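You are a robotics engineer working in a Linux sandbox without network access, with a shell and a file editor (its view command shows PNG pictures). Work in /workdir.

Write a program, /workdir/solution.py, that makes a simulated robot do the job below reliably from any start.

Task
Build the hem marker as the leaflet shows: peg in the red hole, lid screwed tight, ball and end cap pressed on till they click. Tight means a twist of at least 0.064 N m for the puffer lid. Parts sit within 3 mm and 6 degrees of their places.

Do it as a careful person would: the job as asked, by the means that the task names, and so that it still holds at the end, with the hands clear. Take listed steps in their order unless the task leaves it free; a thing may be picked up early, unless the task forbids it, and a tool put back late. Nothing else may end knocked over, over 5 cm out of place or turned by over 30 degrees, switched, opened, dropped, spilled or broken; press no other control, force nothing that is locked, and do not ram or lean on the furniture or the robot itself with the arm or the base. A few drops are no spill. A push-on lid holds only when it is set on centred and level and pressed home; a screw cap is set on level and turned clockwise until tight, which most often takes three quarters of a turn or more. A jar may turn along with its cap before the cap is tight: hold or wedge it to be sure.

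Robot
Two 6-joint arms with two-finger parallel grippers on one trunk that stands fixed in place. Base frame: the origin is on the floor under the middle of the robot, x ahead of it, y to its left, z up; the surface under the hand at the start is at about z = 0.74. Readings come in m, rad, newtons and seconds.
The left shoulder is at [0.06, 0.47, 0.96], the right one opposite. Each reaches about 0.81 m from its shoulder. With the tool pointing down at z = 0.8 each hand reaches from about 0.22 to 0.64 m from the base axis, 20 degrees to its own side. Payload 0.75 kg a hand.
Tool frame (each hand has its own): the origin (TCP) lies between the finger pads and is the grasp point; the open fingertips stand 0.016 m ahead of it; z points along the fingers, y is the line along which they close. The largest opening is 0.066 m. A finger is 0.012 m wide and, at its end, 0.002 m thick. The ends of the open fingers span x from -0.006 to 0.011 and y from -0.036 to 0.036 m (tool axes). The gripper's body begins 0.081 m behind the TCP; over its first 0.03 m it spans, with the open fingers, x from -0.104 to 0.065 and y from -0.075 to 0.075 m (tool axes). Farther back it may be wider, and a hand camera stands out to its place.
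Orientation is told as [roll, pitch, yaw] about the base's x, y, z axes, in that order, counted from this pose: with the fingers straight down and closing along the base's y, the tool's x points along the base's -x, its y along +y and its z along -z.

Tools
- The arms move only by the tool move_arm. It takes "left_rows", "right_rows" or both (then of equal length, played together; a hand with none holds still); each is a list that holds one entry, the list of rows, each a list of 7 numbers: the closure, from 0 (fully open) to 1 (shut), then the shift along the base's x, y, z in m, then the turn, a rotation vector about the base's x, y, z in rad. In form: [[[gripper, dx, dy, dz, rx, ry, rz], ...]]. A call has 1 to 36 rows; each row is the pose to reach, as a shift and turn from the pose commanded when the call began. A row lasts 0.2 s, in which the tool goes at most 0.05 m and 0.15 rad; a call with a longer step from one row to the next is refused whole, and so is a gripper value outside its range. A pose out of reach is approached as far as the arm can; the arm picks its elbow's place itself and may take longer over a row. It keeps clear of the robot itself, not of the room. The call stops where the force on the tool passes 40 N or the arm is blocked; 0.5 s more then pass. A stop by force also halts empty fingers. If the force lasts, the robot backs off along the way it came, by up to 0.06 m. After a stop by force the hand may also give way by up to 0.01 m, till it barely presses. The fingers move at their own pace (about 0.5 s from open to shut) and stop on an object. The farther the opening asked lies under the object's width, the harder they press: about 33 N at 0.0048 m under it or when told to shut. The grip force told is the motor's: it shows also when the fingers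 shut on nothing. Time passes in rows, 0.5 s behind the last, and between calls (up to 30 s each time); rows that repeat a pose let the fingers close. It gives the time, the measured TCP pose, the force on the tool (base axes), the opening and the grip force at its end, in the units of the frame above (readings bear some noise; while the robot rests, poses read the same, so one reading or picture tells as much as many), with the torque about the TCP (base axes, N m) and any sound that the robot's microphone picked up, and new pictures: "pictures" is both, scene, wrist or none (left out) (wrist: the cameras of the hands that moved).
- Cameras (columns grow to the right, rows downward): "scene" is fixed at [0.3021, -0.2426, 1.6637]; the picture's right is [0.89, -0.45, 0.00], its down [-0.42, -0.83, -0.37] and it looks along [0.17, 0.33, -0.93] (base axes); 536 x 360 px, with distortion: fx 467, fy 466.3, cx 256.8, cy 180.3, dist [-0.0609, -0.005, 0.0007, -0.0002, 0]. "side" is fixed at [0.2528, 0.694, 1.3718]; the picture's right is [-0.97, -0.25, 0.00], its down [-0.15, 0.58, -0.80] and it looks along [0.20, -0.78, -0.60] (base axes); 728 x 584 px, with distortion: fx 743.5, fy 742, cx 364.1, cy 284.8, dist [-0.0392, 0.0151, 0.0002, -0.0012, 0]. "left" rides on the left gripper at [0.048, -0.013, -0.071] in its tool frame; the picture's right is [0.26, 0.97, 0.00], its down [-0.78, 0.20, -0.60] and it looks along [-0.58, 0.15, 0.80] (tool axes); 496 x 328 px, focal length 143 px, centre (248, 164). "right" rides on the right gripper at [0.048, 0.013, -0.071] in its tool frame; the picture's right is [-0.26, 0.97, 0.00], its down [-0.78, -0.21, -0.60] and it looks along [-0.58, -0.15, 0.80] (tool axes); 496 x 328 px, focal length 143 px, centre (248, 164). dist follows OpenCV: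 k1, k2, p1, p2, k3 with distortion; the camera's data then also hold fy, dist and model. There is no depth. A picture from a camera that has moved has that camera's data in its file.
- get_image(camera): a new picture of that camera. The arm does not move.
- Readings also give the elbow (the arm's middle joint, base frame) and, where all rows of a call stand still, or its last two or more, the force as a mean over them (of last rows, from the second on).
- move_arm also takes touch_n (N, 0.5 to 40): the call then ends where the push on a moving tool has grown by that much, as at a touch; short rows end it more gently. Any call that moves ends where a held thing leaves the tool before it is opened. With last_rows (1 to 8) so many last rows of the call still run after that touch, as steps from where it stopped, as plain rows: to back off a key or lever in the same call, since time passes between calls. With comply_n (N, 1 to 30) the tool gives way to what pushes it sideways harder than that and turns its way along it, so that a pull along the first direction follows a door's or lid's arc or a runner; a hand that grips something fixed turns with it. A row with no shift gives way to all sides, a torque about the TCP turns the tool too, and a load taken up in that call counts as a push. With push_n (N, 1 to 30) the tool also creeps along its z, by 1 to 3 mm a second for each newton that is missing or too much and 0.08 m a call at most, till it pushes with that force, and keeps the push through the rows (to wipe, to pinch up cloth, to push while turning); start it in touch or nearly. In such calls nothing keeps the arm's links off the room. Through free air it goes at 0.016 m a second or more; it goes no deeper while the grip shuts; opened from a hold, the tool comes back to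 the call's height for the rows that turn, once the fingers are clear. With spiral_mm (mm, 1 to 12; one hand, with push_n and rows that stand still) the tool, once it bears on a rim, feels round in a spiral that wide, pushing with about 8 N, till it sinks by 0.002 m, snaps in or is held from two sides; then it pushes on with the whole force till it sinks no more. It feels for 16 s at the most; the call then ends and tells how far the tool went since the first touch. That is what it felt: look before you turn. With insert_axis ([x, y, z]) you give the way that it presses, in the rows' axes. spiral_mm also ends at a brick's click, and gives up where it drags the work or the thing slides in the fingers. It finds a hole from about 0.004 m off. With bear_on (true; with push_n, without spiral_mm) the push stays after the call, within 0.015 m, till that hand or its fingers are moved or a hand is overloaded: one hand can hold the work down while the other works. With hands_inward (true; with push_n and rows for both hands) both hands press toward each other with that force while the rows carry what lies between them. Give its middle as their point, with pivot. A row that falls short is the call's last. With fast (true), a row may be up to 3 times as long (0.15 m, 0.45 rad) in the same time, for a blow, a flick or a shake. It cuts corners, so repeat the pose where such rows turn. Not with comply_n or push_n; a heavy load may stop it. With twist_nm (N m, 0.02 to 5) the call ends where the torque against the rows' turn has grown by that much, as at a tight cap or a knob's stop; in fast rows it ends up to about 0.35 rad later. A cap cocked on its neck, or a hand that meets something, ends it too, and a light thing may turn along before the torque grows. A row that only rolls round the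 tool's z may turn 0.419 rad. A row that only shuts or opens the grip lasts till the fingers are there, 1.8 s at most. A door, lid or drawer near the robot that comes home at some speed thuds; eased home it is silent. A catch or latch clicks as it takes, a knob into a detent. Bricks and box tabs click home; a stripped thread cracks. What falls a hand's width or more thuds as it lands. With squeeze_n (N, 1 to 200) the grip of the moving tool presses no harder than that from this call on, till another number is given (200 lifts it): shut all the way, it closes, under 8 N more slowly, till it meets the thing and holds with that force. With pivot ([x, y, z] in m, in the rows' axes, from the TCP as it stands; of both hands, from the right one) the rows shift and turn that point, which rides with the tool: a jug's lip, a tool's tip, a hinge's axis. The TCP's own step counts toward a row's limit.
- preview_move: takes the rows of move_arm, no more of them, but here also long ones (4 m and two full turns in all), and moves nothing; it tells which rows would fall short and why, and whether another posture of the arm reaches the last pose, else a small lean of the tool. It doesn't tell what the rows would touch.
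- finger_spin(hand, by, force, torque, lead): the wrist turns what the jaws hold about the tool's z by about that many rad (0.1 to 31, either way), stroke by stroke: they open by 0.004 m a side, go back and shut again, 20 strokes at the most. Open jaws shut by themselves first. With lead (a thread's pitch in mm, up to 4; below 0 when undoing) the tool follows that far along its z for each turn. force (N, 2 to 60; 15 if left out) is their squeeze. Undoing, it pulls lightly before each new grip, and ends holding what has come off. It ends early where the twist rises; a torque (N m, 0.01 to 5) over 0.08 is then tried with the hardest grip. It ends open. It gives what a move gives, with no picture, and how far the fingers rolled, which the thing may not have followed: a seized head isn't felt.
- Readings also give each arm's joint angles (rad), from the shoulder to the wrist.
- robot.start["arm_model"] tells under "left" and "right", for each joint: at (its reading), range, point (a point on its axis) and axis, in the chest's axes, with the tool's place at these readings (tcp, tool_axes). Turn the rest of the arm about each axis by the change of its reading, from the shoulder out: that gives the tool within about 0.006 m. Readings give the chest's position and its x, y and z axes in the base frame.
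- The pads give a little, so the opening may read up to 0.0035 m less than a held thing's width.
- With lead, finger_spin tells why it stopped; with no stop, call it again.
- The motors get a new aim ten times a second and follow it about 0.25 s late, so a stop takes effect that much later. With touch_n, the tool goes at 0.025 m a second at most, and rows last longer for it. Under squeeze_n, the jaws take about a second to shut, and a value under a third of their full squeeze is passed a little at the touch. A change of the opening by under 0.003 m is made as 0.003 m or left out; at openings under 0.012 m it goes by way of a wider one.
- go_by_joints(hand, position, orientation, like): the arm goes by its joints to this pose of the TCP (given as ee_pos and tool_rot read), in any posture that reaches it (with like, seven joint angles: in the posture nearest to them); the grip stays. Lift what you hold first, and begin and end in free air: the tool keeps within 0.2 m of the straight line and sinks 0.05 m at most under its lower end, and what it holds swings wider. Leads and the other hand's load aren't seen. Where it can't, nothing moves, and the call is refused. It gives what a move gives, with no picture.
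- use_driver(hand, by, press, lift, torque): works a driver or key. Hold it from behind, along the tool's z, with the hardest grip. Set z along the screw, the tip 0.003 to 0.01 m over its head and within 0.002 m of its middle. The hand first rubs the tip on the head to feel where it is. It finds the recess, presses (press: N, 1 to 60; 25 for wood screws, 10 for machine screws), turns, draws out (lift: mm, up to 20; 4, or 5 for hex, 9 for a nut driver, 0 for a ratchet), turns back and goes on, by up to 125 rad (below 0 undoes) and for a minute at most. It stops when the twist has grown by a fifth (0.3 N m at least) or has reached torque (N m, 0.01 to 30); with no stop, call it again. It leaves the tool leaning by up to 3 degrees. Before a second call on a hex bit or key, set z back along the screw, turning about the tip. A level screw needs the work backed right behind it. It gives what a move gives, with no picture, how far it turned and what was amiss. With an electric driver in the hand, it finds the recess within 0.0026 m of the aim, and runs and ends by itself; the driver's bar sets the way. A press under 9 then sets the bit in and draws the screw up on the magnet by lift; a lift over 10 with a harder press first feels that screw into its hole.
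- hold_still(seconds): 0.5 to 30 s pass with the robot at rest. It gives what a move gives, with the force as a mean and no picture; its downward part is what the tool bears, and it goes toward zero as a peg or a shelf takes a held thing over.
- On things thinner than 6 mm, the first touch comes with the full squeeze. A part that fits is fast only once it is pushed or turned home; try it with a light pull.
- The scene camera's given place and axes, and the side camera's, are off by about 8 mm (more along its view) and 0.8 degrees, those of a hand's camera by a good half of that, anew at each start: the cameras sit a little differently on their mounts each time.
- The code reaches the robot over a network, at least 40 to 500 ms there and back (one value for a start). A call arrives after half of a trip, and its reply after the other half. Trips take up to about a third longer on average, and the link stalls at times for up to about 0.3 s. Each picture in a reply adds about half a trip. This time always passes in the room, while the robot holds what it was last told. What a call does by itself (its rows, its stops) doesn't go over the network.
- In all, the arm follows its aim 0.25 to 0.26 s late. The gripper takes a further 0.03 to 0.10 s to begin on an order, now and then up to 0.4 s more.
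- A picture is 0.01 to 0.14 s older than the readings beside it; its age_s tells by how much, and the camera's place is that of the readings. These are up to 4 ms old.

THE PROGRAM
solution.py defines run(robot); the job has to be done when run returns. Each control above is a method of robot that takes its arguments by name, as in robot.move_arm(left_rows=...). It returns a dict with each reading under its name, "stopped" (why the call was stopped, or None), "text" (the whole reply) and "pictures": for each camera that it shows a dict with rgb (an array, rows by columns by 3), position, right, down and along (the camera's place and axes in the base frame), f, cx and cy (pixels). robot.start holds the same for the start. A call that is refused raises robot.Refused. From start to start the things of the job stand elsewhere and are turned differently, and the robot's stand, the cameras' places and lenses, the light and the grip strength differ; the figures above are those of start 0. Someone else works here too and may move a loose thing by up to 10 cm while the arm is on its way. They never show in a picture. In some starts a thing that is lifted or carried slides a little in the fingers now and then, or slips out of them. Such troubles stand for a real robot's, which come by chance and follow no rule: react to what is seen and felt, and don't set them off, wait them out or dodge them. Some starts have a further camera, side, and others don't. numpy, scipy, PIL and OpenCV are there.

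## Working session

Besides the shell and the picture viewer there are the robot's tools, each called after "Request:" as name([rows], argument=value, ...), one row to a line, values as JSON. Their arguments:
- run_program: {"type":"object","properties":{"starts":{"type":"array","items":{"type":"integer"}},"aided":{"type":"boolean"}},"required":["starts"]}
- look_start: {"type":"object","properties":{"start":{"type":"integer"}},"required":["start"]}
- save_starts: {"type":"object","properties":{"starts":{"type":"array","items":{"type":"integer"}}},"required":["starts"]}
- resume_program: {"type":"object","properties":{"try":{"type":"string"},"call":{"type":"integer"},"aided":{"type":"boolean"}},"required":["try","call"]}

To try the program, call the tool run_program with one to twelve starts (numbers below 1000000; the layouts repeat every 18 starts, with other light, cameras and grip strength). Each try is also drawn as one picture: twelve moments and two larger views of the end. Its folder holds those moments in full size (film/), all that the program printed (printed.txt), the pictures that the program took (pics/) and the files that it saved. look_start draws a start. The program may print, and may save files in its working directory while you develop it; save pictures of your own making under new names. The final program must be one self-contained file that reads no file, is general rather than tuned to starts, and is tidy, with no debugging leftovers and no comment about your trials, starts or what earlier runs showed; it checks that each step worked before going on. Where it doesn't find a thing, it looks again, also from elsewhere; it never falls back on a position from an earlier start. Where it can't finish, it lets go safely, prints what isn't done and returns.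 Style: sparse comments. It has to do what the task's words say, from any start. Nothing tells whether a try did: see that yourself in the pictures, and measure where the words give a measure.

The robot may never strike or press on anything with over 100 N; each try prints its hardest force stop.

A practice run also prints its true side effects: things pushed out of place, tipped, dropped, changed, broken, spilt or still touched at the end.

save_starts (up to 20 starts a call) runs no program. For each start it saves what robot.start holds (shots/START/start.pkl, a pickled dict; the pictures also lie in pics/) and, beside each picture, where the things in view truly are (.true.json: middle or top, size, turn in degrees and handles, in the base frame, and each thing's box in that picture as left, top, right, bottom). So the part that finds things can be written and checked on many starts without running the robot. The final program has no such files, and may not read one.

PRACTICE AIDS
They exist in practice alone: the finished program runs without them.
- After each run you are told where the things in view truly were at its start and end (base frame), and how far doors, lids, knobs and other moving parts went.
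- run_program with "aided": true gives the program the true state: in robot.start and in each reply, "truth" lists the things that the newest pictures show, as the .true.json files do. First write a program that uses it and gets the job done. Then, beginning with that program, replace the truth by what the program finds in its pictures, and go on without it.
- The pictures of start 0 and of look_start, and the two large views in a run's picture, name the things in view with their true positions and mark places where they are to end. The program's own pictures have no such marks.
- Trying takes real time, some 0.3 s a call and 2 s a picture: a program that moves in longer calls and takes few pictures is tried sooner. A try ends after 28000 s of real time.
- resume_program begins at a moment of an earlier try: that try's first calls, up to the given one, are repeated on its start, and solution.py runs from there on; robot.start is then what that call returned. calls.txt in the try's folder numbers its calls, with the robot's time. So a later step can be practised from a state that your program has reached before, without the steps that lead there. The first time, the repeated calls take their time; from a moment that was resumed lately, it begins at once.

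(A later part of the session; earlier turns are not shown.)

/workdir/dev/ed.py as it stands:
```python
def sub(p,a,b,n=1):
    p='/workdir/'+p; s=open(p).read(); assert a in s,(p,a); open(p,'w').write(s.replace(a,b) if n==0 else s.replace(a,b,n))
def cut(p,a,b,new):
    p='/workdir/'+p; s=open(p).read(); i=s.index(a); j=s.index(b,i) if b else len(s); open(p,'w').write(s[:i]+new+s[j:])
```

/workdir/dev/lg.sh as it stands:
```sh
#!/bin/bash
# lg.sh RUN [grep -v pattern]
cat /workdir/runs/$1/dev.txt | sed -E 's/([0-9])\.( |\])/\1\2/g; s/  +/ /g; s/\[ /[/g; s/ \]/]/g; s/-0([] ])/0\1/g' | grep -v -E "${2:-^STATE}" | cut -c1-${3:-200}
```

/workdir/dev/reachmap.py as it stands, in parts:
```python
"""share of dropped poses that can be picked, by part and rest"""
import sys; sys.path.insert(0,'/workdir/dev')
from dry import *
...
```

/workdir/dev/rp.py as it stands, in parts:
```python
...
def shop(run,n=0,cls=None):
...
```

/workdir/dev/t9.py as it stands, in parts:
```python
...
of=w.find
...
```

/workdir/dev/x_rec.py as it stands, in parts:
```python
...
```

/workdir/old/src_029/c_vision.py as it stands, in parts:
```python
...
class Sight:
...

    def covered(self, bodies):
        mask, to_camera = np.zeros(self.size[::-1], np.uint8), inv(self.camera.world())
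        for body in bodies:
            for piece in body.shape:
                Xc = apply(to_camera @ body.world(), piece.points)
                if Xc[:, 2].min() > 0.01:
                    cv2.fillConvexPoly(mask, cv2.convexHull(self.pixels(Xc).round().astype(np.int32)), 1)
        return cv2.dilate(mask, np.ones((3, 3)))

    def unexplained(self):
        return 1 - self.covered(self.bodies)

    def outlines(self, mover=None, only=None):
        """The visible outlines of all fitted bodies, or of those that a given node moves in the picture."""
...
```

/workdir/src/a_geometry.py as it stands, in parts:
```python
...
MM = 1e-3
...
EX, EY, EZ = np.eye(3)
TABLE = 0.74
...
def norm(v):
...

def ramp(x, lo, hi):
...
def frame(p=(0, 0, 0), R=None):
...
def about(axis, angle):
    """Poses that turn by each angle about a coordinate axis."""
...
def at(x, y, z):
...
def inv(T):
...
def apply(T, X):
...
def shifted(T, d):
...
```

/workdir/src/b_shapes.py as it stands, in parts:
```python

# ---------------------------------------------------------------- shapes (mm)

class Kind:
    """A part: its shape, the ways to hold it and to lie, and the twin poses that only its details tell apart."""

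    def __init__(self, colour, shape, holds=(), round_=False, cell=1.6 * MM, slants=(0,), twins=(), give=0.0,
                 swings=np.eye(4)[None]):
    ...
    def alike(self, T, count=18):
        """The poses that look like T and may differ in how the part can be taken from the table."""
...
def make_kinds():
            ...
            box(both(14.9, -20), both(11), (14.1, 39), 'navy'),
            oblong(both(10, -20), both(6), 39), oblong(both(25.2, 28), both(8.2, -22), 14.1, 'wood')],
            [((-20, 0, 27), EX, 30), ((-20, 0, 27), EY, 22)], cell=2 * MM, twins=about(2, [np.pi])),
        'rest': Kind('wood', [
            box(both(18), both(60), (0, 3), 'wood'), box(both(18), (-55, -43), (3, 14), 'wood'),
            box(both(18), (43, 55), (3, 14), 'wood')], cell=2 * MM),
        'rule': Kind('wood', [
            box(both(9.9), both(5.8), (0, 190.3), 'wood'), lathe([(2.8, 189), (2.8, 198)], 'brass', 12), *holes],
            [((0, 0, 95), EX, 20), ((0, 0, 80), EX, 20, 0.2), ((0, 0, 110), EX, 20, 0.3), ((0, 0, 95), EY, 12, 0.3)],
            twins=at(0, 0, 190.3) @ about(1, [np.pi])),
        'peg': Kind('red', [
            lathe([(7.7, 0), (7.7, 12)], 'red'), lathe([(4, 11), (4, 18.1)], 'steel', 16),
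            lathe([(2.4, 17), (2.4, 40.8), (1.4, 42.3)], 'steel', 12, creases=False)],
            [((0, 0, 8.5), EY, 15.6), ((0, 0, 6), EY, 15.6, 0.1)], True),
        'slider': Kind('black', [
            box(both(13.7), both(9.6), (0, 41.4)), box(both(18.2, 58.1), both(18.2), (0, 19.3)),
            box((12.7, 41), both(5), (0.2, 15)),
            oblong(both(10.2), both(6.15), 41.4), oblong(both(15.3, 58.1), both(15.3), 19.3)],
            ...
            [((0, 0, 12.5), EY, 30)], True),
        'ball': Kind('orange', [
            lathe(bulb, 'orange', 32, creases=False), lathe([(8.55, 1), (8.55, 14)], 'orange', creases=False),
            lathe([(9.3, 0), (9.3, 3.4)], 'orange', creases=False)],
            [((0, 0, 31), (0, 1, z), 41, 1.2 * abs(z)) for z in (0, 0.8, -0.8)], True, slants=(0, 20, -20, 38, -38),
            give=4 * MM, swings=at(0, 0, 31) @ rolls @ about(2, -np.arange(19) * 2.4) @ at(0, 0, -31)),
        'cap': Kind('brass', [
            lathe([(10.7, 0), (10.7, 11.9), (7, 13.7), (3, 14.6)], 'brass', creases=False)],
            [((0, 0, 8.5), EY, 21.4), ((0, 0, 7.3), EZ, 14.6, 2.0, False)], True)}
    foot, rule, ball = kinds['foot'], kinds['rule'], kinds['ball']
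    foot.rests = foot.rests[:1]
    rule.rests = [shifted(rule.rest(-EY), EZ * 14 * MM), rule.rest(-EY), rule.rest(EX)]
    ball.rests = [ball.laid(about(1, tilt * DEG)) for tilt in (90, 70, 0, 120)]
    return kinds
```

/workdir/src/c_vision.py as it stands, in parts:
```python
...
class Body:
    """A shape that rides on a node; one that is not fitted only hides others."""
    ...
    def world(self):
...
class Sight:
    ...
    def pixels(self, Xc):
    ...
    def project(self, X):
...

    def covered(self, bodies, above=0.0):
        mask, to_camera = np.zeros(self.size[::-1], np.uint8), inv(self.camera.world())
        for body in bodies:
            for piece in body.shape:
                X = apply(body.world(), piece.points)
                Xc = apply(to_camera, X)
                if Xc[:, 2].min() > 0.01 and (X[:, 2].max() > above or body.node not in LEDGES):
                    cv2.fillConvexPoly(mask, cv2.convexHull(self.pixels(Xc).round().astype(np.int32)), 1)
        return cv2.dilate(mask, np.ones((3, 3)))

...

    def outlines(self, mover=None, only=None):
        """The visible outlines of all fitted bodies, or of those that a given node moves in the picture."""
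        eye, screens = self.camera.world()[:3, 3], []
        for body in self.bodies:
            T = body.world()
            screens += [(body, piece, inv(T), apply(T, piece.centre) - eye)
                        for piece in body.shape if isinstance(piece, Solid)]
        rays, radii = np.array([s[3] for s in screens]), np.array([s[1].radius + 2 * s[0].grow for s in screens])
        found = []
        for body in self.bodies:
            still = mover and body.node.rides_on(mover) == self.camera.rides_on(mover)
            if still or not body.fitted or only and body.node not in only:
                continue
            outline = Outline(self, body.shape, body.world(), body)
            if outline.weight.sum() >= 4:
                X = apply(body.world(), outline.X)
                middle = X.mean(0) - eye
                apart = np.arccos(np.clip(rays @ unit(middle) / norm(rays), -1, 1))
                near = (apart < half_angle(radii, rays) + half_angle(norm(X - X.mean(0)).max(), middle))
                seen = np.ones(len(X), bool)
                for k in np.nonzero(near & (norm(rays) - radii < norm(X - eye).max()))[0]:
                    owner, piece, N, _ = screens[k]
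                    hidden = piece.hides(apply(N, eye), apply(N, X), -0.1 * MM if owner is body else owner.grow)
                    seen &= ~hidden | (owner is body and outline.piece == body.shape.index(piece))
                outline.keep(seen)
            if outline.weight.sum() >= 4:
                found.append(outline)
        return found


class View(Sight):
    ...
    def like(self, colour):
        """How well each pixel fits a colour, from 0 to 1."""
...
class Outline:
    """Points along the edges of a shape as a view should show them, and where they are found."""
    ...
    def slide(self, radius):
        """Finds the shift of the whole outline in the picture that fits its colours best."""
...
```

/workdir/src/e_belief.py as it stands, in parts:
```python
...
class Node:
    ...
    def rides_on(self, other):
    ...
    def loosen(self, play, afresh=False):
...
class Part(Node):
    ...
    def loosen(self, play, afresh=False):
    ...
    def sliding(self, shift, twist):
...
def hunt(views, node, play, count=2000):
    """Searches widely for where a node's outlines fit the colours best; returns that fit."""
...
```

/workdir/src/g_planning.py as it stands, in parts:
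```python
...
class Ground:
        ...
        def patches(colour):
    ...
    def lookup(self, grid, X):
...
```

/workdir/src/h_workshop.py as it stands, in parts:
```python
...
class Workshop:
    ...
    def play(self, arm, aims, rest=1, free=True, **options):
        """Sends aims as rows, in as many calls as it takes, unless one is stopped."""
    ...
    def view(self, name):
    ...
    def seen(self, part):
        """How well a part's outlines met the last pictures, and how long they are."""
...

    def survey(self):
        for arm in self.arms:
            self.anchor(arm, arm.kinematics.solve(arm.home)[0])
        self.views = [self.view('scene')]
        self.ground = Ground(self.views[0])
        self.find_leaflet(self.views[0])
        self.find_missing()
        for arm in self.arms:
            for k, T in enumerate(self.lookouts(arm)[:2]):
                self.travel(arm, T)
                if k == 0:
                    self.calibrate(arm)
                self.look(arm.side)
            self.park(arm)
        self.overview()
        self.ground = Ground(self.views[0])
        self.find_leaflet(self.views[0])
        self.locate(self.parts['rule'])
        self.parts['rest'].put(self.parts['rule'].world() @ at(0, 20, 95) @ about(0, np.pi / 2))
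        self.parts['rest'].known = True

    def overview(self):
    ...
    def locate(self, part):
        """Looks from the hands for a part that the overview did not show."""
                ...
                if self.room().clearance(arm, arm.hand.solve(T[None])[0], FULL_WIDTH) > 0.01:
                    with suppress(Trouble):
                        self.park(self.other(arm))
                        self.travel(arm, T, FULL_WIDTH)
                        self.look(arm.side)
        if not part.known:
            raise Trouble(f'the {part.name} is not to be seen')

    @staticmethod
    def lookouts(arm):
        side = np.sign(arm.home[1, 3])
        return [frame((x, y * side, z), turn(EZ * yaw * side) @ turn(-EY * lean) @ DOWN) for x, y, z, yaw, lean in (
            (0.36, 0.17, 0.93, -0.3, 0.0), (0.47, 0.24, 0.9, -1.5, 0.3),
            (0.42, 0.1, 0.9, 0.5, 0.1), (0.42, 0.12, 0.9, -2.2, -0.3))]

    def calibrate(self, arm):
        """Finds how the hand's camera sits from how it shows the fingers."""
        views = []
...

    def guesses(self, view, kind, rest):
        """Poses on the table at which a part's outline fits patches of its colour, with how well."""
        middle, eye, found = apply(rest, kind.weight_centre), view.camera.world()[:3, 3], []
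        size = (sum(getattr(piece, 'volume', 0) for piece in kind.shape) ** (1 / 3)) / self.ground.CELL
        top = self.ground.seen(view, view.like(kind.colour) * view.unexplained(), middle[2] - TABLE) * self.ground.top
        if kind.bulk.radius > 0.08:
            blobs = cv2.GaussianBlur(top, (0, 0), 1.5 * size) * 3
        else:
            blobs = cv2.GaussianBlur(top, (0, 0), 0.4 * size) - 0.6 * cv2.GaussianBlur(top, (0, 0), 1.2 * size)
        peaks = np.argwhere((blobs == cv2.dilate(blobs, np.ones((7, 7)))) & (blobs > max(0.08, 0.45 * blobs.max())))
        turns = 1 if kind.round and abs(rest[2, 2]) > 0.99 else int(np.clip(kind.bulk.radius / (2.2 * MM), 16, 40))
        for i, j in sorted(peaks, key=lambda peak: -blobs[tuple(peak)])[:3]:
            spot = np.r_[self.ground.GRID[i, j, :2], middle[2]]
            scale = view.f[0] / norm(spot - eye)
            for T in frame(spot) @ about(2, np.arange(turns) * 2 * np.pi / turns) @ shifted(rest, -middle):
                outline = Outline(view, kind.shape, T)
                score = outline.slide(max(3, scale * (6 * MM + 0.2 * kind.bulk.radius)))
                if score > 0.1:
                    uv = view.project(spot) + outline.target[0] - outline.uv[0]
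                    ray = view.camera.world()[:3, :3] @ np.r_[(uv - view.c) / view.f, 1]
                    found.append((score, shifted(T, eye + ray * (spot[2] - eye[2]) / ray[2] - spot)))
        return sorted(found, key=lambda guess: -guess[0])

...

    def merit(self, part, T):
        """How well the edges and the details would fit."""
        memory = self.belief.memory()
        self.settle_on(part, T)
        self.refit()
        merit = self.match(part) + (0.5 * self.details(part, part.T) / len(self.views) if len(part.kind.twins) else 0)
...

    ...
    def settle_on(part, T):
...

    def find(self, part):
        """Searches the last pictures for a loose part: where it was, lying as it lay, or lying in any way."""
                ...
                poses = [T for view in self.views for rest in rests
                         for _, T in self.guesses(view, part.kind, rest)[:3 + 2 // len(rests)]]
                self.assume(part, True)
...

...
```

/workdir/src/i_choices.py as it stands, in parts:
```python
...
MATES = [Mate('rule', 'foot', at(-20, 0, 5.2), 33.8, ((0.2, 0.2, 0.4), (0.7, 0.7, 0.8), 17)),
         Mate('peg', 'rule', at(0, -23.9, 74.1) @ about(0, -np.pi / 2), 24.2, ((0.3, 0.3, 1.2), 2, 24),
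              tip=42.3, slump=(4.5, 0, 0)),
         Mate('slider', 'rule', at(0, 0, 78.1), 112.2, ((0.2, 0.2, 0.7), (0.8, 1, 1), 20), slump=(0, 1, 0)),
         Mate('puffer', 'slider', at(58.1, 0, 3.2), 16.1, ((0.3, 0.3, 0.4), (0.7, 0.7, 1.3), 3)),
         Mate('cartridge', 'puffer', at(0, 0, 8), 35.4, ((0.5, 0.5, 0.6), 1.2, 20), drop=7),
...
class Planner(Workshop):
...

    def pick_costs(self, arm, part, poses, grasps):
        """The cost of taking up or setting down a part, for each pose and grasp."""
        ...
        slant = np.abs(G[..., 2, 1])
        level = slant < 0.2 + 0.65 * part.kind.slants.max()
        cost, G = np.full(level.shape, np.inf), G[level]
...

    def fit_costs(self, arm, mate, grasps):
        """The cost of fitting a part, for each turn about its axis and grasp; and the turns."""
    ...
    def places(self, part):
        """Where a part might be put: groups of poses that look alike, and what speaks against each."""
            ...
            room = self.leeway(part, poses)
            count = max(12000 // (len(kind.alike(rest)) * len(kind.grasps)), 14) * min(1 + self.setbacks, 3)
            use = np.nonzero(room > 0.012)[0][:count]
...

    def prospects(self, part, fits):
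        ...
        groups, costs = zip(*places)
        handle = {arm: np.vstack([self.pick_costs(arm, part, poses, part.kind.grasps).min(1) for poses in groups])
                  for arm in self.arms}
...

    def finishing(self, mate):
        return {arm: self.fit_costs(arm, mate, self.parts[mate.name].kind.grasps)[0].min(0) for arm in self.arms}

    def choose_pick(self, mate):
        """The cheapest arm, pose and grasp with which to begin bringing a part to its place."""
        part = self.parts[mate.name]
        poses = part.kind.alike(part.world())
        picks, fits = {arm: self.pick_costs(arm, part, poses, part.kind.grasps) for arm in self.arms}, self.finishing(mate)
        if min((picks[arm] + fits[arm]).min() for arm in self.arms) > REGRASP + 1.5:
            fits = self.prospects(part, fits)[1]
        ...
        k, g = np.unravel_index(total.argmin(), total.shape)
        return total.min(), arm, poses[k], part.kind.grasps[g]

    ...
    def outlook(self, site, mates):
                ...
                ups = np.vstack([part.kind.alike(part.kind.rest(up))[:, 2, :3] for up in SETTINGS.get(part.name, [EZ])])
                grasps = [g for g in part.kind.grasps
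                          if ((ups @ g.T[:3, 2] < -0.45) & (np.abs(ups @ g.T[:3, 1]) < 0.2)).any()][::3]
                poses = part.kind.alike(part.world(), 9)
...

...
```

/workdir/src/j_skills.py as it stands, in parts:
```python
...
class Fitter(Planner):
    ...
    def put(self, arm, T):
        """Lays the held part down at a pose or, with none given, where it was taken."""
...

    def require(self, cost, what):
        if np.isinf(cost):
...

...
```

```bash
cd /workdir && cat > /tmp/e1.py <<'EOF'
import sys; sys.path.insert(0,'/workdir/dev')
from ed import *
cut('src/c_vision.py','    def covered(self','    def outlines(self','''    def covered(self, bodies):
        mask, to_camera = np.zeros(self.size[::-1], np.uint8), inv(self.camera.world())
        for body in bodies:
            for piece in body.shape:
                Xc = apply(to_camera @ body.world(), piece.points)
                if Xc[:, 2].min() > 0.01:
                    cv2.fillConvexPoly(mask, cv2.convexHull(self.pixels(Xc).round().astype(np.int32)), 1)
        return cv2.dilate(mask, np.ones((3, 3)))

    def unexplained(self):
        return 1 - self.covered(self.bodies)

''')
sub('src/b_shapes.py',"""            [((0, 0, 95), EX, 20), ((0, 0, 80), EX, 20, 0.2), ((0, 0, 110), EX, 20, 0.3), ((0, 0, 95), EY, 12, 0.3)],
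""","""            [((0, 0, z), EX, 20, cost) for z, cost in ((95, 0), (80, 0.2), (110, 0.3), (55, SPARE), (135, SPARE))]
            + [((0, 0, z), EY, 12, cost) for z, cost in ((95, 0.3), (62, SPARE), (128, SPARE))],
""")
sub('src/b_shapes.py',"((0, 0, 7.3), EZ, 14.6, 2.0, False)","((0, 0, 7.3), EZ, 14.6, SPARE, False)")
sub('src/b_shapes.py',"rule.rests = [shifted(rule.rest(-EY), EZ * 14 * MM), rule.rest(-EY), rule.rest(EX)]","rule.rests = [rule.rest(-EY), rule.rest(EX)]")
sub('src/b_shapes.py',"# ---------------------------------------------------------------- shapes (mm)\n","# ---------------------------------------------------------------- shapes (mm)\n\nSPARE = 2.0  # the cost of a grasp that is kept for setbacks\nLEDGE = 14 * MM  # the height of the foot's plate and of the rule's rest\n\n")
sub('src/i_choices.py',"""    def pick_costs(""","""    def grasps(self, part):
        return [g for g in part.kind.grasps if self.setbacks or g.cost < SPARE]

    def pick_costs(""")
sub('src/i_choices.py',"level = slant < 0.2 + 0.65 * part.kind.slants.max()","level = slant < (0.35 if part.lying is None else 0.2) + 0.65 * part.kind.slants.max()")
sub('src/i_choices.py',"len(kind.alike(rest)) * len(kind.grasps)","len(kind.alike(rest)) * len(self.grasps(part))")
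sub('src/i_choices.py',"self.pick_costs(arm, part, poses, part.kind.grasps).min(1) for poses in groups","self.pick_costs(arm, part, poses, self.grasps(part)).min(1) for poses in groups")
sub('src/i_choices.py',"self.fit_costs(arm, mate, self.parts[mate.name].kind.grasps)","self.fit_costs(arm, mate, self.grasps(self.parts[mate.name]))")
sub('src/i_choices.py',"""        poses = part.kind.alike(part.world())
        picks, fits = {arm: self.pick_costs(arm, part, poses, part.kind.grasps) for arm in self.arms}, self.finishing(mate)
""","""        poses, grasps = part.kind.alike(part.world()), self.grasps(part)
        picks, fits = {arm: self.pick_costs(arm, part, poses, grasps) for arm in self.arms}, self.finishing(mate)
""")
sub('src/i_choices.py',"poses[k], part.kind.grasps[g]","poses[k], grasps[g]")
sub('src/i_choices.py',"grasps = [g for g in part.kind.grasps\n                          if ((ups","grasps = [g for g in self.grasps(part)\n                          if ((ups")
sub('src/h_workshop.py',"""    def survey(self):
        for arm in self.arms:
""","""    def survey(self):
        rule, rest = self.parts['rule'], self.parts['rest']
        rule.lying = shifted(rule.lying, EZ * LEDGE)
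        for arm in self.arms:
""")
sub('src/h_workshop.py',"""        self.locate(self.parts['rule'])
        self.parts['rest'].put(self.parts['rule'].world() @ at(0, 20, 95) @ about(0, np.pi / 2))
        self.parts['rest'].known = True
""","""        self.locate(rule)
        rest.put(rule.world() @ at(0, 20, 95) @ about(0, np.pi / 2))
        rest.known = True
""")
cut('src/h_workshop.py','    def guesses(self','    def merit(self','''    def patches(self, view, part):
        """Where a view shows a part's colour that nothing else explains; a fallen part may lie on something low."""
        foot, rest = self.parts['foot'], self.parts['rest']
        if part.lying is not None:
            return view.like(part.kind.colour) * view.unexplained()
        low = [body for body in view.bodies if body.node in (foot, rest)]
        high = [Body([piece for piece in body.shape if piece.points[:, 2].max() > LEDGE + MM], body.node) for body in low]
        usual = np.maximum(view.like('navy'), view.like('wood') * (part.name != 'rule')) * view.covered(low)
        return (view.like(part.kind.colour) - usual).clip(0) * (1 - view.covered([*{*view.bodies} - {*low}, *high]))

    def guesses(self, view, part, rest):
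        """Poses on the table at which a part's outline fits patches of its colour, with how well."""
        kind, eye, found = part.kind, view.camera.world()[:3, 3], []
        middle = apply(rest, kind.weight_centre)
        size = (sum(getattr(piece, 'volume', 0) for piece in kind.shape) ** (1 / 3)) / self.ground.CELL
        top = self.ground.seen(view, self.patches(view, part), middle[2] - TABLE) * self.ground.top
        if kind.bulk.radius > 0.08:
            blobs = cv2.GaussianBlur(top, (0, 0), 1.5 * size) * 3
        else:
            blobs = cv2.GaussianBlur(top, (0, 0), 0.4 * size) - 0.6 * cv2.GaussianBlur(top, (0, 0), 1.2 * size)
        peaks = np.argwhere((blobs == cv2.dilate(blobs, np.ones((7, 7)))) & (blobs > max(0.08, 0.45 * blobs.max())))
        turns = 1 if kind.round and abs(rest[2, 2]) > 0.99 else int(np.clip(kind.bulk.radius / (2.2 * MM), 16, 40))
        for i, j in sorted(peaks, key=lambda peak: -blobs[tuple(peak)])[:3]:
            spot = np.r_[self.ground.GRID[i, j, :2], middle[2]]
            scale = view.f[0] / norm(spot - eye)
            for T in frame(spot) @ about(2, np.arange(turns) * 2 * np.pi / turns) @ shifted(rest, -middle):
                outline = Outline(view, kind.shape, T)
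                score = outline.slide(max(3, scale * (6 * MM + 0.2 * kind.bulk.radius)))
                if score > 0.1:
                    uv = view.project(spot) + outline.target[0] - outline.uv[0]
                    ray = view.camera.world()[:3, :3] @ np.r_[(uv - view.c) / view.f, 1]
                    found.append((score, shifted(T, eye + ray * (spot[2] - eye[2]) / ray[2] - spot)))
        return sorted(found, key=lambda guess: -guess[0])

    def perches(self, part, T):
        """The pose T and, if it lies in something low, the pose on top of that which looks the same."""
        room, ray = self.room(without=[part]), self.views[0].camera.world()[:3, 3] - apply(T, part.kind.weight_centre)
        for rise in np.arange(0, LEDGE + 3 * MM, 2 * MM):
            raised = shifted(T, ray * rise / ray[2])
            if room.beside(apply(raised, part.kind.skin)).min() > -2 * MM:
                return [T, raised][:1 + (rise > 0)]
        return [T]

    def trials(self, part, poses):
        """Fits each pose in which a part could lie to the colours; returns the scores and poses."""
        room, kind, tried = self.room(without=[part]), part.kind, []
        for T in [one for T in poses for one in (self.perches(part, T) if part.lying is None else [T])]:
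            if self.ground.lookup(self.ground.inset, apply(T, kind.weight_centre)) > 6 * MM:
                part.put(T)
                score = hunt(self.views, part, part.sliding(6, 9) * (1, 1, 0, 0, 0, 1), 300)
                beside, height = room.beside(apply(part.T, kind.skin)).min(), self.height(part)
                afloat = self.parts['rest'].known and min(height, beside) > 9 * MM
                if room.beside(apply(part.T, kind.weight_centre)) > 0 and beside > -8 * MM and not afloat:
                    doubt = ramp(beside, -2 * MM, -8 * MM) + 0.4 * (part.lying is None and height > 3 * MM)
                    tried.append((score - 0.1 * doubt, part.T))
        return tried

    @staticmethod
    def height(part):
        return apply(part.world(), part.kind.bulk.corners)[:, 2].min() - TABLE

''')
cut('src/j_skills.py','    @staticmethod\n    def height(part)','    def require(','')
cut('src/h_workshop.py','    @staticmethod\n    def settle_on','    def find(self, part)','''    def settle_on(self, part, T):
        part.put(T)
        part.loosen(part.sliding(25, 8), afresh=True)
        kind, middle = part.kind, apply(T, part.kind.weight_centre)
        if part.lying is None and self.room(without=[part]).beside(apply(T, kind.skin)).min() < 4 * MM:
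            part.loosen(part.play((0, 0, 4), min(0.4 / kind.bulk.radius, 15), pivot=middle))
        elif part.lying is None or part.name == 'ball':
            part.loosen(part.play(0, 3, pivot=middle))

''')
sub('src/h_workshop.py',"self.guesses(view, part.kind, rest)","self.guesses(view, part, rest)")
EOF
python3 /tmp/e1.py && cd dev && time python3 t9.py
```

```text
51 anchor [ 0.57 -0.53  0.15] None
refit known False c [327.4    1.55 790.27] z [ 0.09 -1.    0.  ] y [ 0.01  0.   -1.  ] seen 0.00/0 sd [2.85 5.18 2.58 2.99 1.06 1.01]
  trials 6 [('0.64', array([323.,  -3., 746.]), array([ 0.1, -1. ,  0. ])), ('0.53', array([325.,   1., 760.]), array([ 0.1, -1. ,  0. ])), ('0.56', array([322.,   4., 746.]), array([-0.1,  1. ,  0. ])), ('0.48', array([324.,   7., 760.]), array([-0.1,  1. ,  0. ])), ('0.64', array([323.,  -3., 746.]), array([ 0.1, -1. ,  0. ])), ('0.53', array([326.,   1., 760.]), array([ 0.1, -1. ,  0. ])), ('0.59', array([323.,   3., 746.]), array([-0.1,  1. ,  0. ])), ('0.48', array([325.,   7., 760.]), array([-0.1,  1. ,  0. ])), ('0.44', array([319.,   3., 746.]), array([-0.2,  1. ,  0. ])), ('0.34', array([321.,   7., 760.]), array([-0.1,  1. ,  0. ]))]
  trials 8 [('0.64', array([323.,  -3., 746.]), array([ 0.1, -1. ,  0. ])), ('0.53', array([325.,   1., 760.]), array([ 0.1, -1. ,  0. ])), ('0.56', array([322.,   4., 746.]), array([-0.1,  1. ,  0. ])), ('0.48', array([324.,   7., 760.]), array([-0.1,  1. ,  0. ])), ('0.64', array([323.,  -3., 746.]), array([ 0.1, -1. ,  0. ])), ('0.53', array([326.,   1., 760.]), array([ 0.1, -1. ,  0. ])), ('0.59', array([323.,   3., 746.]), array([-0.1,  1. ,  0. ])), ('0.48', array([325.,   7., 760.]), array([-0.1,  1. ,  0. ])), ('0.53', array([320.,  -3., 750.]), array([ 0.1, -1. ,  0. ])), ('0.36', array([322.,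   0., 764.]), array([ 0.1, -1. ,  0. ])), ('0.52', array([319.,   2., 750.]), array([-0.1,  1. ,  0. ])), ('0.35', array([321.,   7., 764.]), array([-0.1,  1. ,  0. ])), ('0.27', array([327.,  -2., 750.]), array([ 0.1, -1. ,  0. ])), ('0.26', array([332.,   3., 764.]), array([ 0.1, -1. ,  0. ])), ('0.21', array([327.,   1., 750.]), array([-0.1,  1. ,  0. ])), ('0.25', array([332.,  10., 764.]), array([-0.1,  1. ,  0. ]))]
refit known True c [323.75  -3.48 746.75] z [ 0.11 -0.99  0.04] y [-0.06 -0.05 -1.  ] seen 0.94/105 sd [2.34 5.96 2.42 2.12 0.45 2.97]
refit known True c [322.93   3.88 746.53] z [-0.11  0.99 -0.04] y [-0.06 -0.05 -1.  ] seen 0.82/106 sd [2.45 4.68 2.47 2.38 0.45 2.98]
refit known True c [325.4   -0.03 759.82] z [ 0.11 -0.99  0.01] y [-0.06 -0.01 -1.  ] seen 0.95/136 sd [2.32 5.77 2.52 1.92 0.44 2.79]
find rule known True c [323.21  -3.06 745.8 ] z [ 0.11 -0.99  0.  ] y [ 0. -0. -1.] seen 0.94/136 sd [29.34  7.81 25.    3.99  8.9   3.99]
refit known True c [323.75  -3.48 746.75] z [ 0.11 -0.99  0.04] y [-0.06 -0.05 -1.  ] seen 0.94/105 sd [2.34 5.96 2.42 2.12 0.45 2.97]
53 look s foo 0.86/256 rul 0.94/105 peg 1.00/22 sli 0.78/129 puf 0.84/77 lid 0.99/32 bal 0.93/33
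overview known True c [323.75  -3.48 746.75] z [ 0.11 -0.99  0.04] y [-0.06 -0.05 -1.  ] seen 0.94/105 sd [2.34 5.96 2.42 2.12 0.45 2.97]
{'name': 'marker rule', 'centre': [0.327, 0.001, 0.76], 'size': [0.02, 0.012, 0.198], 'yaw': -173.0, 'tilt': 90, 'foot_top_z': [0.754, 0.766]}
refit known True c [325.61  -1.88 754.35] z [ 0.12 -0.99  0.04] y [-0.01 -0.04 -1.  ] seen 0.47/317 sd [2.2  1.3  2.22 0.37 0.33 0.85]
refit known False c [323.66  -3.52 746.75] z [ 0.11 -0.99  0.04] y [-0.06 -0.05 -1.  ] seen 0.00/0 sd [2.34 5.96 2.42 2.12 0.45 2.97]
  trials 6 [('0.37', array([330.,   7., 746.]), array([ 0.1, -1. ,  0. ])), ('0.26', array([324.,  17., 760.]), array([ 0.1, -1. ,  0. ])), ('0.34', array([329.,  15., 746.]), array([-0.1,  1. ,  0. ])), ('0.26', array([324.,  20., 760.]), array([-0.1,  1. ,  0. ])), ('0.10', array([344.,   5., 746.]), array([ 0.7, -0.7,  0. ])), ('0.20', array([339.,   6., 760.]), array([ 0.6, -0.8,  0. ])), ('0.12', array([343.,   4., 746.]), array([ 0.7, -0.7,  0. ])), ('0.14', array([345.,  12., 756.]), array([ 0.9, -0.5,  0. ])), ('0.11', array([342.,   3., 746.]), array([ 0.6, -0.8,  0. ])), ('0.18', array([338.,   6., 760.]), array([ 0.6, -0.8,  0. ])), ('0.28', array([329., -11., 747.]), array([ 0.1, -1. ,  0. ])), ('0.48', array([325.,   1., 763.]), array([ 0.1, -1. ,  0. ]))]
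  trials 8 [('0.37', array([330.,   7., 746.]), array([ 0.1, -1. ,  0. ])), ('0.26', array([324.,  17., 760.]), array([ 0.1, -1. ,  0. ])), ('0.34', array([329.,  15., 746.]), array([-0.1,  1. ,  0. ])), ('0.26', array([324.,  20., 760.]), array([-0.1,  1. ,  0. ])), ('0.10', array([344.,   5., 746.]), array([ 0.7, -0.7,  0. ])), ('0.20', array([339.,   6., 760.]), array([ 0.6, -0.8,  0. ])), ('0.12', array([343.,   4., 746.]), array([ 0.7, -0.7,  0. ])), ('0.14', array([345.,  12., 756.]), array([ 0.9, -0.5,  0. ])), ('0.18', array([323.,   1., 750.]), array([-0.1,  1. ,  0. ])), ('0.20', array([321.,   4., 764.]), array([-0.1,  1. ,  0. ])), ('0.39', array([333.,  -5., 750.]), array([ 0.1, -1. ,  0. ])), ('0.29', array([328.,  -3., 764.]), array([ 0.1, -1. ,  0. ])), ('0.41', array([332.,   4., 750.]), array([ 0.1, -1. ,  0. ])), ('0.24', array([327.,  12., 764.]), array([ 0.1, -1. ,  0. ])), ('0.05', array([352.,  30., 750.]), array([0.9, 0.4, 0. ])), ('0.08', array([345.,  26., 764.]), array([0.9, 0.4, 0. ]))]
refit known True c [325.51   0.37 759.36] z [ 0.11 -0.99 -0.  ] y [-0.01 -0.   -1.  ] seen 0.98/339 sd [2.18 0.39 2.2  0.16 0.33 0.58]
refit known True c [328.69  -1.43 749.13] z [ 0.11 -0.99  0.01] y [-0.02 -0.02 -1.  ] seen 0.64/284 sd [2.21 1.27 2.21 0.47 0.35 1.11]
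find rule known True c [325.03   0.61 762.75] z [ 0.1  -0.99  0.04] y [-0.06 -0.05 -1.  ] seen 0.28/284 sd [29.29  8.06 24.98  4.02  8.88  4.01]
refit known True c [325.51   0.37 759.36] z [ 0.11 -0.99 -0.  ] y [-0.01 -0.   -1.  ] seen 0.98/339 sd [2.18 0.39 2.2  0.16 0.33 0.58]
55 look l foo 0.95/258 rul 0.98/339 peg 0.93/89 sli 1.00/110 puf 0.91/263 lid 1.00/41 bal 1.00/18
55 CLOSEUP rule m0.97/339 [ -1.24 -16.92  -3.04  -2.35  -0.03   3.01] rul [327   1 760] y-173 t90
close known True c [325.51   0.37 759.36] z [ 0.11 -0.99 -0.  ] y [-0.01 -0.   -1.  ] seen 0.98/339 sd [2.18 0.39 2.2  0.16 0.33 0.58]
real	0m9.268s
user	0m9.507s
sys	0m0.245s
```

```bash
cd /workdir && cat > /tmp/e2.py <<'EOF'
import sys; sys.path.insert(0,'/workdir/dev')
from ed import *
cut('src/h_workshop.py','    def patches(self','    def guesses(self','''    def patches(self, view, part):
        """Where a view shows a part's colour that nothing else explains; a fallen part may lie on something low."""
        low = [body for body in view.bodies if body.node.rides_on(self.parts['rest']) or body.node is self.parts['foot']]
        if part.lying is not None:
            return view.like(part.kind.colour) * view.unexplained()
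        high = [Body([piece for piece in body.shape if piece.points[:, 2].max() > LEDGE + MM], body.node) if body in low
                else body for body in view.bodies]
        usual = np.maximum(view.like('navy'), view.like('wood') * (part.name != 'rule')) * view.covered(low)
        return (view.like(part.kind.colour) - usual).clip(0) * (1 - view.covered(high))

''')
sub('src/h_workshop.py',"""        low = [body for body in view.bodies if body.node.rides_on(self.parts['rest']) or body.node is self.parts['foot']]
        if part.lying is not None:
            return view.like(part.kind.colour) * view.unexplained()
""","""        if part.lying is not None:
            return view.like(part.kind.colour) * view.unexplained()
        low = [body for body in view.bodies if body.node in (self.parts['foot'], self.parts['rest'])]
""")
sub('src/h_workshop.py',"""                    doubt = ramp(beside, -2 * MM, -8 * MM) + 0.4 * (part.lying is None and height > 3 * MM)
                    tried.append((score - 0.1 * doubt, part.T))
""","""                    doubt = 0.2 * ramp(beside, -2.5 * MM, -5.5 * MM) + 0.04 * (height > 3 * MM)
                    tried.append((score - doubt * (part.lying is None), part.T))
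""")
EOF
python3 /tmp/e2.py && cd dev && python3 t9.py | grep -v trials; cd ..; dev/lg.sh 029_start102 | tail -32
```

```text
51 anchor [ 0.57 -0.53  0.15] None
refit known False c [327.4    1.55 790.27] z [ 0.09 -1.    0.  ] y [ 0.01  0.   -1.  ] seen 0.00/0 sd [2.85 5.18 2.58 2.99 1.06 1.01]
refit known True c [322.93   3.88 746.53] z [-0.11  0.99 -0.04] y [-0.06 -0.05 -1.  ] seen 0.82/106 sd [2.45 4.68 2.47 2.38 0.45 2.98]
refit known True c [323.75  -3.48 746.75] z [ 0.11 -0.99  0.04] y [-0.06 -0.05 -1.  ] seen 0.94/105 sd [2.34 5.96 2.42 2.12 0.45 2.97]
refit known True c [325.4   -0.03 759.82] z [ 0.11 -0.99  0.01] y [-0.06 -0.01 -1.  ] seen 0.95/136 sd [2.32 5.77 2.52 1.92 0.44 2.79]
refit known True c [324.6    7.32 759.79] z [-0.1   0.99  0.  ] y [-0.07 -0.   -1.  ] seen 0.86/138 sd [2.44 4.43 2.55 2.13 0.44 2.79]
find rule known True c [325.33   1.24 759.8 ] z [ 0.12 -0.99  0.  ] y [ 0. -0. -1.] seen 0.01/138 sd [29.34  7.81 25.    3.99  8.9   3.99]
refit known True c [325.4   -0.03 759.82] z [ 0.11 -0.99  0.01] y [-0.06 -0.01 -1.  ] seen 0.95/136 sd [2.32 5.77 2.52 1.92 0.44 2.79]
53 look s foo 0.86/256 rul 0.95/136 peg 1.00/22 sli 0.78/129 puf 0.84/77 lid 0.99/32 bal 0.93/33
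overview known True c [325.4   -0.03 759.82] z [ 0.11 -0.99  0.01] y [-0.06 -0.01 -1.  ] seen 0.95/136 sd [2.32 5.77 2.52 1.92 0.44 2.79]
{'name': 'marker rule', 'centre': [0.327, 0.001, 0.76], 'size': [0.02, 0.012, 0.198], 'yaw': -173.0, 'tilt': 90, 'foot_top_z': [0.754, 0.766]}
54 anchor [-0.06 -0.06 -0.  ] None
54 DRIFT 700
refit known True c [325.45  -0.04 759.82] z [ 0.11 -0.99  0.01] y [-0.06 -0.01 -1.  ] seen 0.00/0 sd [2.31 5.77 2.49 1.92 0.44 2.79]
75 look r car 1.00/45
find rule known False c [325.45  -0.04 759.82] z [ 0.11 -0.99  0.01] y [-0.06 -0.01 -1.  ] seen 0.00/0 sd [2.31 5.77 2.49 1.92 0.44 2.79]
refit known False c [325.47  -0.03 759.81] z [ 0.11 -0.99  0.01] y [-0.06 -0.01 -1.  ] seen 0.00/0 sd [2.31 5.77 2.49 1.92 0.43 2.79]
75 CLOSEUP rule m0.00/0 [-0.04  0.    0.02 -0.   -0.01  0.  ] rul [268   0  41] y-65 t70
close known True c [325.45  -0.04 759.82] z [ 0.11 -0.99  0.01] y [-0.06 -0.01 -1.  ] seen 0.00/0 sd [2.31 5.77 2.49 1.92 0.44 2.79]
107 anchor [-0.2 0.1 0.1] None
109 look l foo 0.99/139 rul 0.94/311 peg 0.82/158 sli 0.98/28 puf 0.89/69 car 1.00/28 lid 0.93/45 bal 0.90/19
109 CLOSEUP rule m0.94/311 [0.1 0 -0.1 0 0 0] rul [397 77 750] y150 t90
109 TROUBLE no way to take the rule rul [397 77 750] y150 t90
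110 anchor [-0.7 -0.2 -0.5] None
112 look s foo 0.95/243 rul 0.97/115 peg 0.86/21 sli 0.76/122 puf 0.92/81 lid 0.99/30 bal 0.96/33
113 look s foo 0.96/244 rul 0.98/115 peg 0.88/21 sli 0.77/122 puf 0.92/81 lid 0.99/30 bal 0.94/33
114 anchor [-0.2 -0.1 -0.1] None
116 look r foo 0.94/175 rul 0.93/322 peg 0.88/52 sli 0.80/104 lid 1.00/38
116 CLOSEUP rule m0.93/322 [0 0 0 0 0 0] rul [397 77 750] y150 t90
116 TROUBLE no way to take the rule rul [397 77 750] y150 t90
117 anchor [-0.3 0.4 -0.6] None
119 look s foo 0.95/244 rul 0.97/115 peg 0.87/21 sli 0.77/122 puf 0.89/81 lid 0.99/30 bal 0.97/33
120 look s foo 0.96/244 rul 0.98/115 peg 0.84/21 sli 0.76/122 puf 0.90/81 lid 0.98/30 bal 0.96/33
121 anchor [0 0.2 0.3] None
123 look l foo 0.97/284 rul 0.93/290 peg 0.72/54 sli 0.98/36 car 1.00/38 lid 0.96/92
123 CLOSEUP rule m0.92/290 [0 0 0 0 0 0] rul [397 77 750] y150 t90
123 TROUBLE no way to take the rule rul [397 77 750] y150 t90
124 anchor [-0.1 -0.8 0] None
126 look s foo 0.96/243 rul 0.97/115 peg 0.85/21 sli 0.77/122 puf 0.92/81 lid 0.99/30 bal 0.94/33
127 look s foo 0.95/243 rul 0.98/115 peg 0.85/21 sli 0.76/122 puf 0.92/81 lid 0.99/30 bal 0.97/33
128 anchor [-0.1 -0.1 0.1] None
130 look r foo 0.93/242 rul 0.95/294 sli 0.92/63 lid 1.00/94
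130 CLOSEUP rule m0.94/294 [0 0 0 0 0 0] rul [397 77 750] y150 t90
130 TROUBLE no way to take the rule rul [397 77 750] y150 t90
131 anchor [0.7 0.7 0.6] None
133 look s foo 0.95/243 rul 0.99/115 peg 0.87/21 sli 0.75/122 puf 0.94/81 lid 0.99/30 bal 0.96/33
134 look s foo 0.94/243 rul 1.00/115 peg 0.86/21 sli 0.74/122 puf 0.91/81 lid 0.99/30 bal 0.94/33
136 look r foo 0.91/214 rul 0.94/298 peg 0.93/90 sli 0.90/98 puf 0.81/138 lid 0.89/151 bal 0.73/62
136 CLOSEUP rule m0.94/298 [0 -0.2 -0.1 0 0 0] rul [397 77 750] y150 t90
136 TROUBLE no way to take the rule rul [397 77 750] y150 t90
END calls 136 cpu 117 ['rule', 'peg', 'slider', 'puffer', 'cartridge', 'lid', 'ball', 'cap']
```

```bash
cd /workdir/dev && ls ../runs/029_start102/state_* | tr '\n' ' ' && cat > t9.py <<'EOF'
from rp import *
np.set_printoptions(precision=2)
w=shop('029_start102',116); rule=w.parts['rule']
print(rule.world(), rule.lying, len(rule.kind.grasps), len(w.grasps(rule)), w.setbacks)
print(w.parts['rest'].world())
t=time.time(); c,arm,T,g=w.choose_pick(MATES[0]); print(c,arm.side,g.point*1e3,g.width,(T@g.T)[:3,2],time.time()-t)
for a in w.arms:
    p=w.pick_costs(a,rule,rule.world()[None],rule.kind.grasps)[0]; print(a.side,np.isfinite(p).sum(),p.min())
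EOF
python3 t9.py
```

```text
../runs/029_start102/state_102.pkl ../runs/029_start102/state_105.pkl ../runs/029_start102/state_109.pkl ../runs/029_start102/state_112.pkl ../runs/029_start102/state_116.pkl ../runs/029_start102/state_119.pkl ../runs/029_start102/state_123.pkl ../runs/029_start102/state_126.pkl ../runs/029_start102/state_130.pkl ../runs/029_start102/state_133.pkl ../runs/029_start102/state_26.pkl ../runs/029_start102/state_70.pkl ../runs/029_start102/state_80.pkl ../runs/029_start102/state_82.pkl ../runs/029_start102/state_88.pkl ../runs/029_start102/state_91.pkl ../runs/029_start102/state_95.pkl ../runs/029_start102/state_98.pkl [[ 0.02  1.    0.07  0.39]
 [-0.    0.07 -1.    0.18]
 [-1.    0.02  0.    0.75]
 [ 0.    0.    0.    1.  ]] [[ 1.    0.    0.    0.  ]
 [ 0.    0.    1.    0.  ]
 [ 0.   -1.    0.    0.76]
 [ 0.    0.    0.    1.  ]] 765 765 6
[[-1.    0.01  0.    0.43]
 [-0.01 -1.    0.    0.13]
 [ 0.    0.    1.    0.74]
 [ 0.    0.    0.    1.  ]]
inf left [ 0.  0. 95.] 0.02 [0.34 0.94 0.  ] 3.1433794498443604
left 35 2.278530381354199
right 16 2.665947914259041
```

```bash
cd /workdir/dev && cat >> t9.py <<'EOF'
f=w.finishing(MATES[0]); G=rule.kind.grasps
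for a in w.arms:
    p=w.pick_costs(a,rule,rule.world()[None],G)[0]
    print(a.side,'fits finite',np.isfinite(f[a]).sum(),f[a].min())
    for g,c,d in zip(G,p,f[a]):
        if np.isfinite(c): print('  pick',g.point[2]*1e3,g.width,g.T[:3,2].round(2),c.round(1),d)
    print([(g.point[2]*1e3,g.width,g.T[:3,2].round(1).tolist(),c.round(1)) for g,c in zip(G,f[a]) if np.isfinite(c) and g.width<0.015][:20])
print(w.parts['foot'].world())
pl=w.places(rule); print([(g.shape,c.min()) for g,c in pl])
EOF
python3 t9.py | tail -62
```

```text
left 35 2.278530381354199
right 16 2.665947914259041
left fits finite 137 0.4783363804073487
  pick 62.0 0.012 [0.95 0.   0.31] 3.3 inf
  pick 62.0 0.012 [0.95 0.   0.31] 6.8 inf
  pick 62.0 0.012 [0.95 0.   0.31] 9.8 inf
  pick 62.0 0.012 [0.95 0.   0.31] 8.9 inf
  pick 62.0 0.012 [0.99 0.   0.1 ] 2.8 inf
  pick 62.0 0.012 [0.99 0.   0.1 ] 5.2 inf
  pick 62.0 0.012 [0.99 0.   0.1 ] 2.8 inf
  pick 62.0 0.012 [0.99 0.   0.1 ] 5.2 inf
  pick 62.0 0.012 [ 0.99  0.   -0.1 ] 2.8 inf
  pick 62.0 0.012 [ 0.99  0.   -0.1 ] 5.1 inf
  pick 62.0 0.012 [ 0.99  0.   -0.1 ] 2.8 inf
  pick 62.0 0.012 [ 0.99  0.   -0.1 ] 5.1 inf
  pick 62.0 0.012 [ 0.95  0.   -0.31] 3.8 inf
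  pick 62.0 0.012 [ 0.95  0.   -0.31] 7.2 inf
  pick 62.0 0.012 [ 0.95  0.   -0.31] 3.7 inf
  pick 62.0 0.012 [ 0.95  0.   -0.31] 7.1 inf
  pick 128.0 0.012 [0.74 0.   0.67] 3.2 inf
  pick 128.0 0.012 [0.74 0.   0.67] 6.2 inf
  pick 128.0 0.012 [0.74 0.   0.67] 7.5 inf
  pick 128.0 0.012 [0.87 0.   0.5 ] 2.7 inf
  pick 128.0 0.012 [0.87 0.   0.5 ] 6.9 inf
  pick 128.0 0.012 [0.87 0.   0.5 ] 2.7 inf
  pick 128.0 0.012 [0.87 0.   0.5 ] 6.8 inf
  pick 128.0 0.012 [0.95 0.   0.31] 2.4 inf
  pick 128.0 0.012 [0.95 0.   0.31] 6.3 inf
  pick 128.0 0.012 [0.95 0.   0.31] 2.4 inf
  pick 128.0 0.012 [0.95 0.   0.31] 6.2 inf
  pick 128.0 0.012 [0.99 0.   0.1 ] 2.3 inf
  pick 128.0 0.012 [0.99 0.   0.1 ] 4.8 inf
  pick 128.0 0.012 [0.99 0.   0.1 ] 2.3 inf
  pick 128.0 0.012 [0.99 0.   0.1 ] 4.7 inf
  pick 128.0 0.012 [ 0.99  0.   -0.1 ] 3.6 inf
  pick 128.0 0.012 [ 0.99  0.   -0.1 ] 5.9 inf
  pick 128.0 0.012 [ 0.99  0.   -0.1 ] 3.3 inf
  pick 128.0 0.012 [ 0.99  0.   -0.1 ] 5.7 inf
[(np.float64(95.0), 0.012, [-0.4, 0.0, -0.9], np.float64(3.6)), (np.float64(95.0), 0.012, [-0.4, 0.0, -0.9], np.float64(3.5)), (np.float64(95.0), 0.012, [-0.6, 0.0, -0.8], np.float64(1.0)), (np.float64(95.0), 0.012, [-0.6, 0.0, -0.8], np.float64(1.1)), (np.float64(95.0), 0.012, [-0.6, 0.0, -0.8], np.float64(1.0)), (np.float64(95.0), 0.012, [-0.7, 0.0, -0.7], np.float64(0.8)), (np.float64(95.0), 0.012, [-0.7, 0.0, -0.7], np.float64(0.6)), (np.float64(95.0), 0.012, [-0.7, 0.0, -0.7], np.float64(0.8)), (np.float64(95.0), 0.012, [-0.7, 0.0, -0.7], np.float64(0.6)), (np.float64(95.0), 0.012, [-0.9, 0.0, -0.5], np.float64(0.9)), (np.float64(95.0), 0.012, [-0.9, 0.0, -0.5], np.float64(0.7)), (np.float64(95.0), 0.012, [-0.9, 0.0, -0.5], np.float64(0.9)), (np.float64(95.0), 0.012, [-0.9, 0.0, -0.5], np.float64(0.7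)), (np.float64(95.0), 0.012, [-1.0, 0.0, -0.3], np.float64(1.0)), (np.float64(95.0), 0.012, [-1.0, 0.0, -0.3], np.float64(0.8)), (np.float64(95.0), 0.012, [-1.0, 0.0, -0.3], np.float64(1.0)), (np.float64(95.0), 0.012, [-1.0, 0.0, -0.3], np.float64(0.8)), (np.float64(95.0), 0.012, [-1.0, 0.0, -0.1], np.float64(1.2)), (np.float64(95.0), 0.012, [-1.0, 0.0, -0.1], np.float64(1.1)), (np.float64(95.0), 0.012, [-1.0, 0.0, 0.1], np.float64(6.0))]
right fits finite 0 inf
  pick 62.0 0.012 [ 0.87  0.   -0.5 ] 11.4 inf
  pick 62.0 0.012 [ 0.87  0.   -0.5 ] 17.5 inf
  pick 62.0 0.012 [ 0.74  0.   -0.67] 4.7 inf
  pick 62.0 0.012 [ 0.74  0.   -0.67] 9.7 inf
  pick 62.0 0.012 [ 0.74  0.   -0.67] 4.9 inf
  pick 62.0 0.012 [ 0.74  0.   -0.67] 9.9 inf
  pick 128.0 0.012 [ 0.95  0.   -0.31] 3.8 inf
  pick 128.0 0.012 [ 0.95  0.   -0.31] 7.4 inf
  pick 128.0 0.012 [ 0.95  0.   -0.31] 4.1 inf
  pick 128.0 0.012 [ 0.95  0.   -0.31] 7.8 inf
  pick 128.0 0.012 [ 0.87  0.   -0.5 ] 2.7 inf
  pick 128.0 0.012 [ 0.87  0.   -0.5 ] 6.6 inf
  pick 128.0 0.012 [ 0.87  0.   -0.5 ] 2.8 inf
  pick 128.0 0.012 [ 0.87  0.   -0.5 ] 6.8 inf
  pick 128.0 0.012 [ 0.74  0.   -0.67] 2.7 inf
  pick 128.0 0.012 [ 0.74  0.   -0.67] 5.9 inf
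[]
[[-1.    0.09  0.    0.55]
 [-0.09 -1.   -0.    0.1 ]
 [ 0.   -0.    1.    0.74]
 [ 0.    0.    0.    1.  ]]
[((45, 1, 4, 4), np.float64(0.048864469048773715)), ((45, 1, 4, 4), np.float64(2.0488644690487736))]
```

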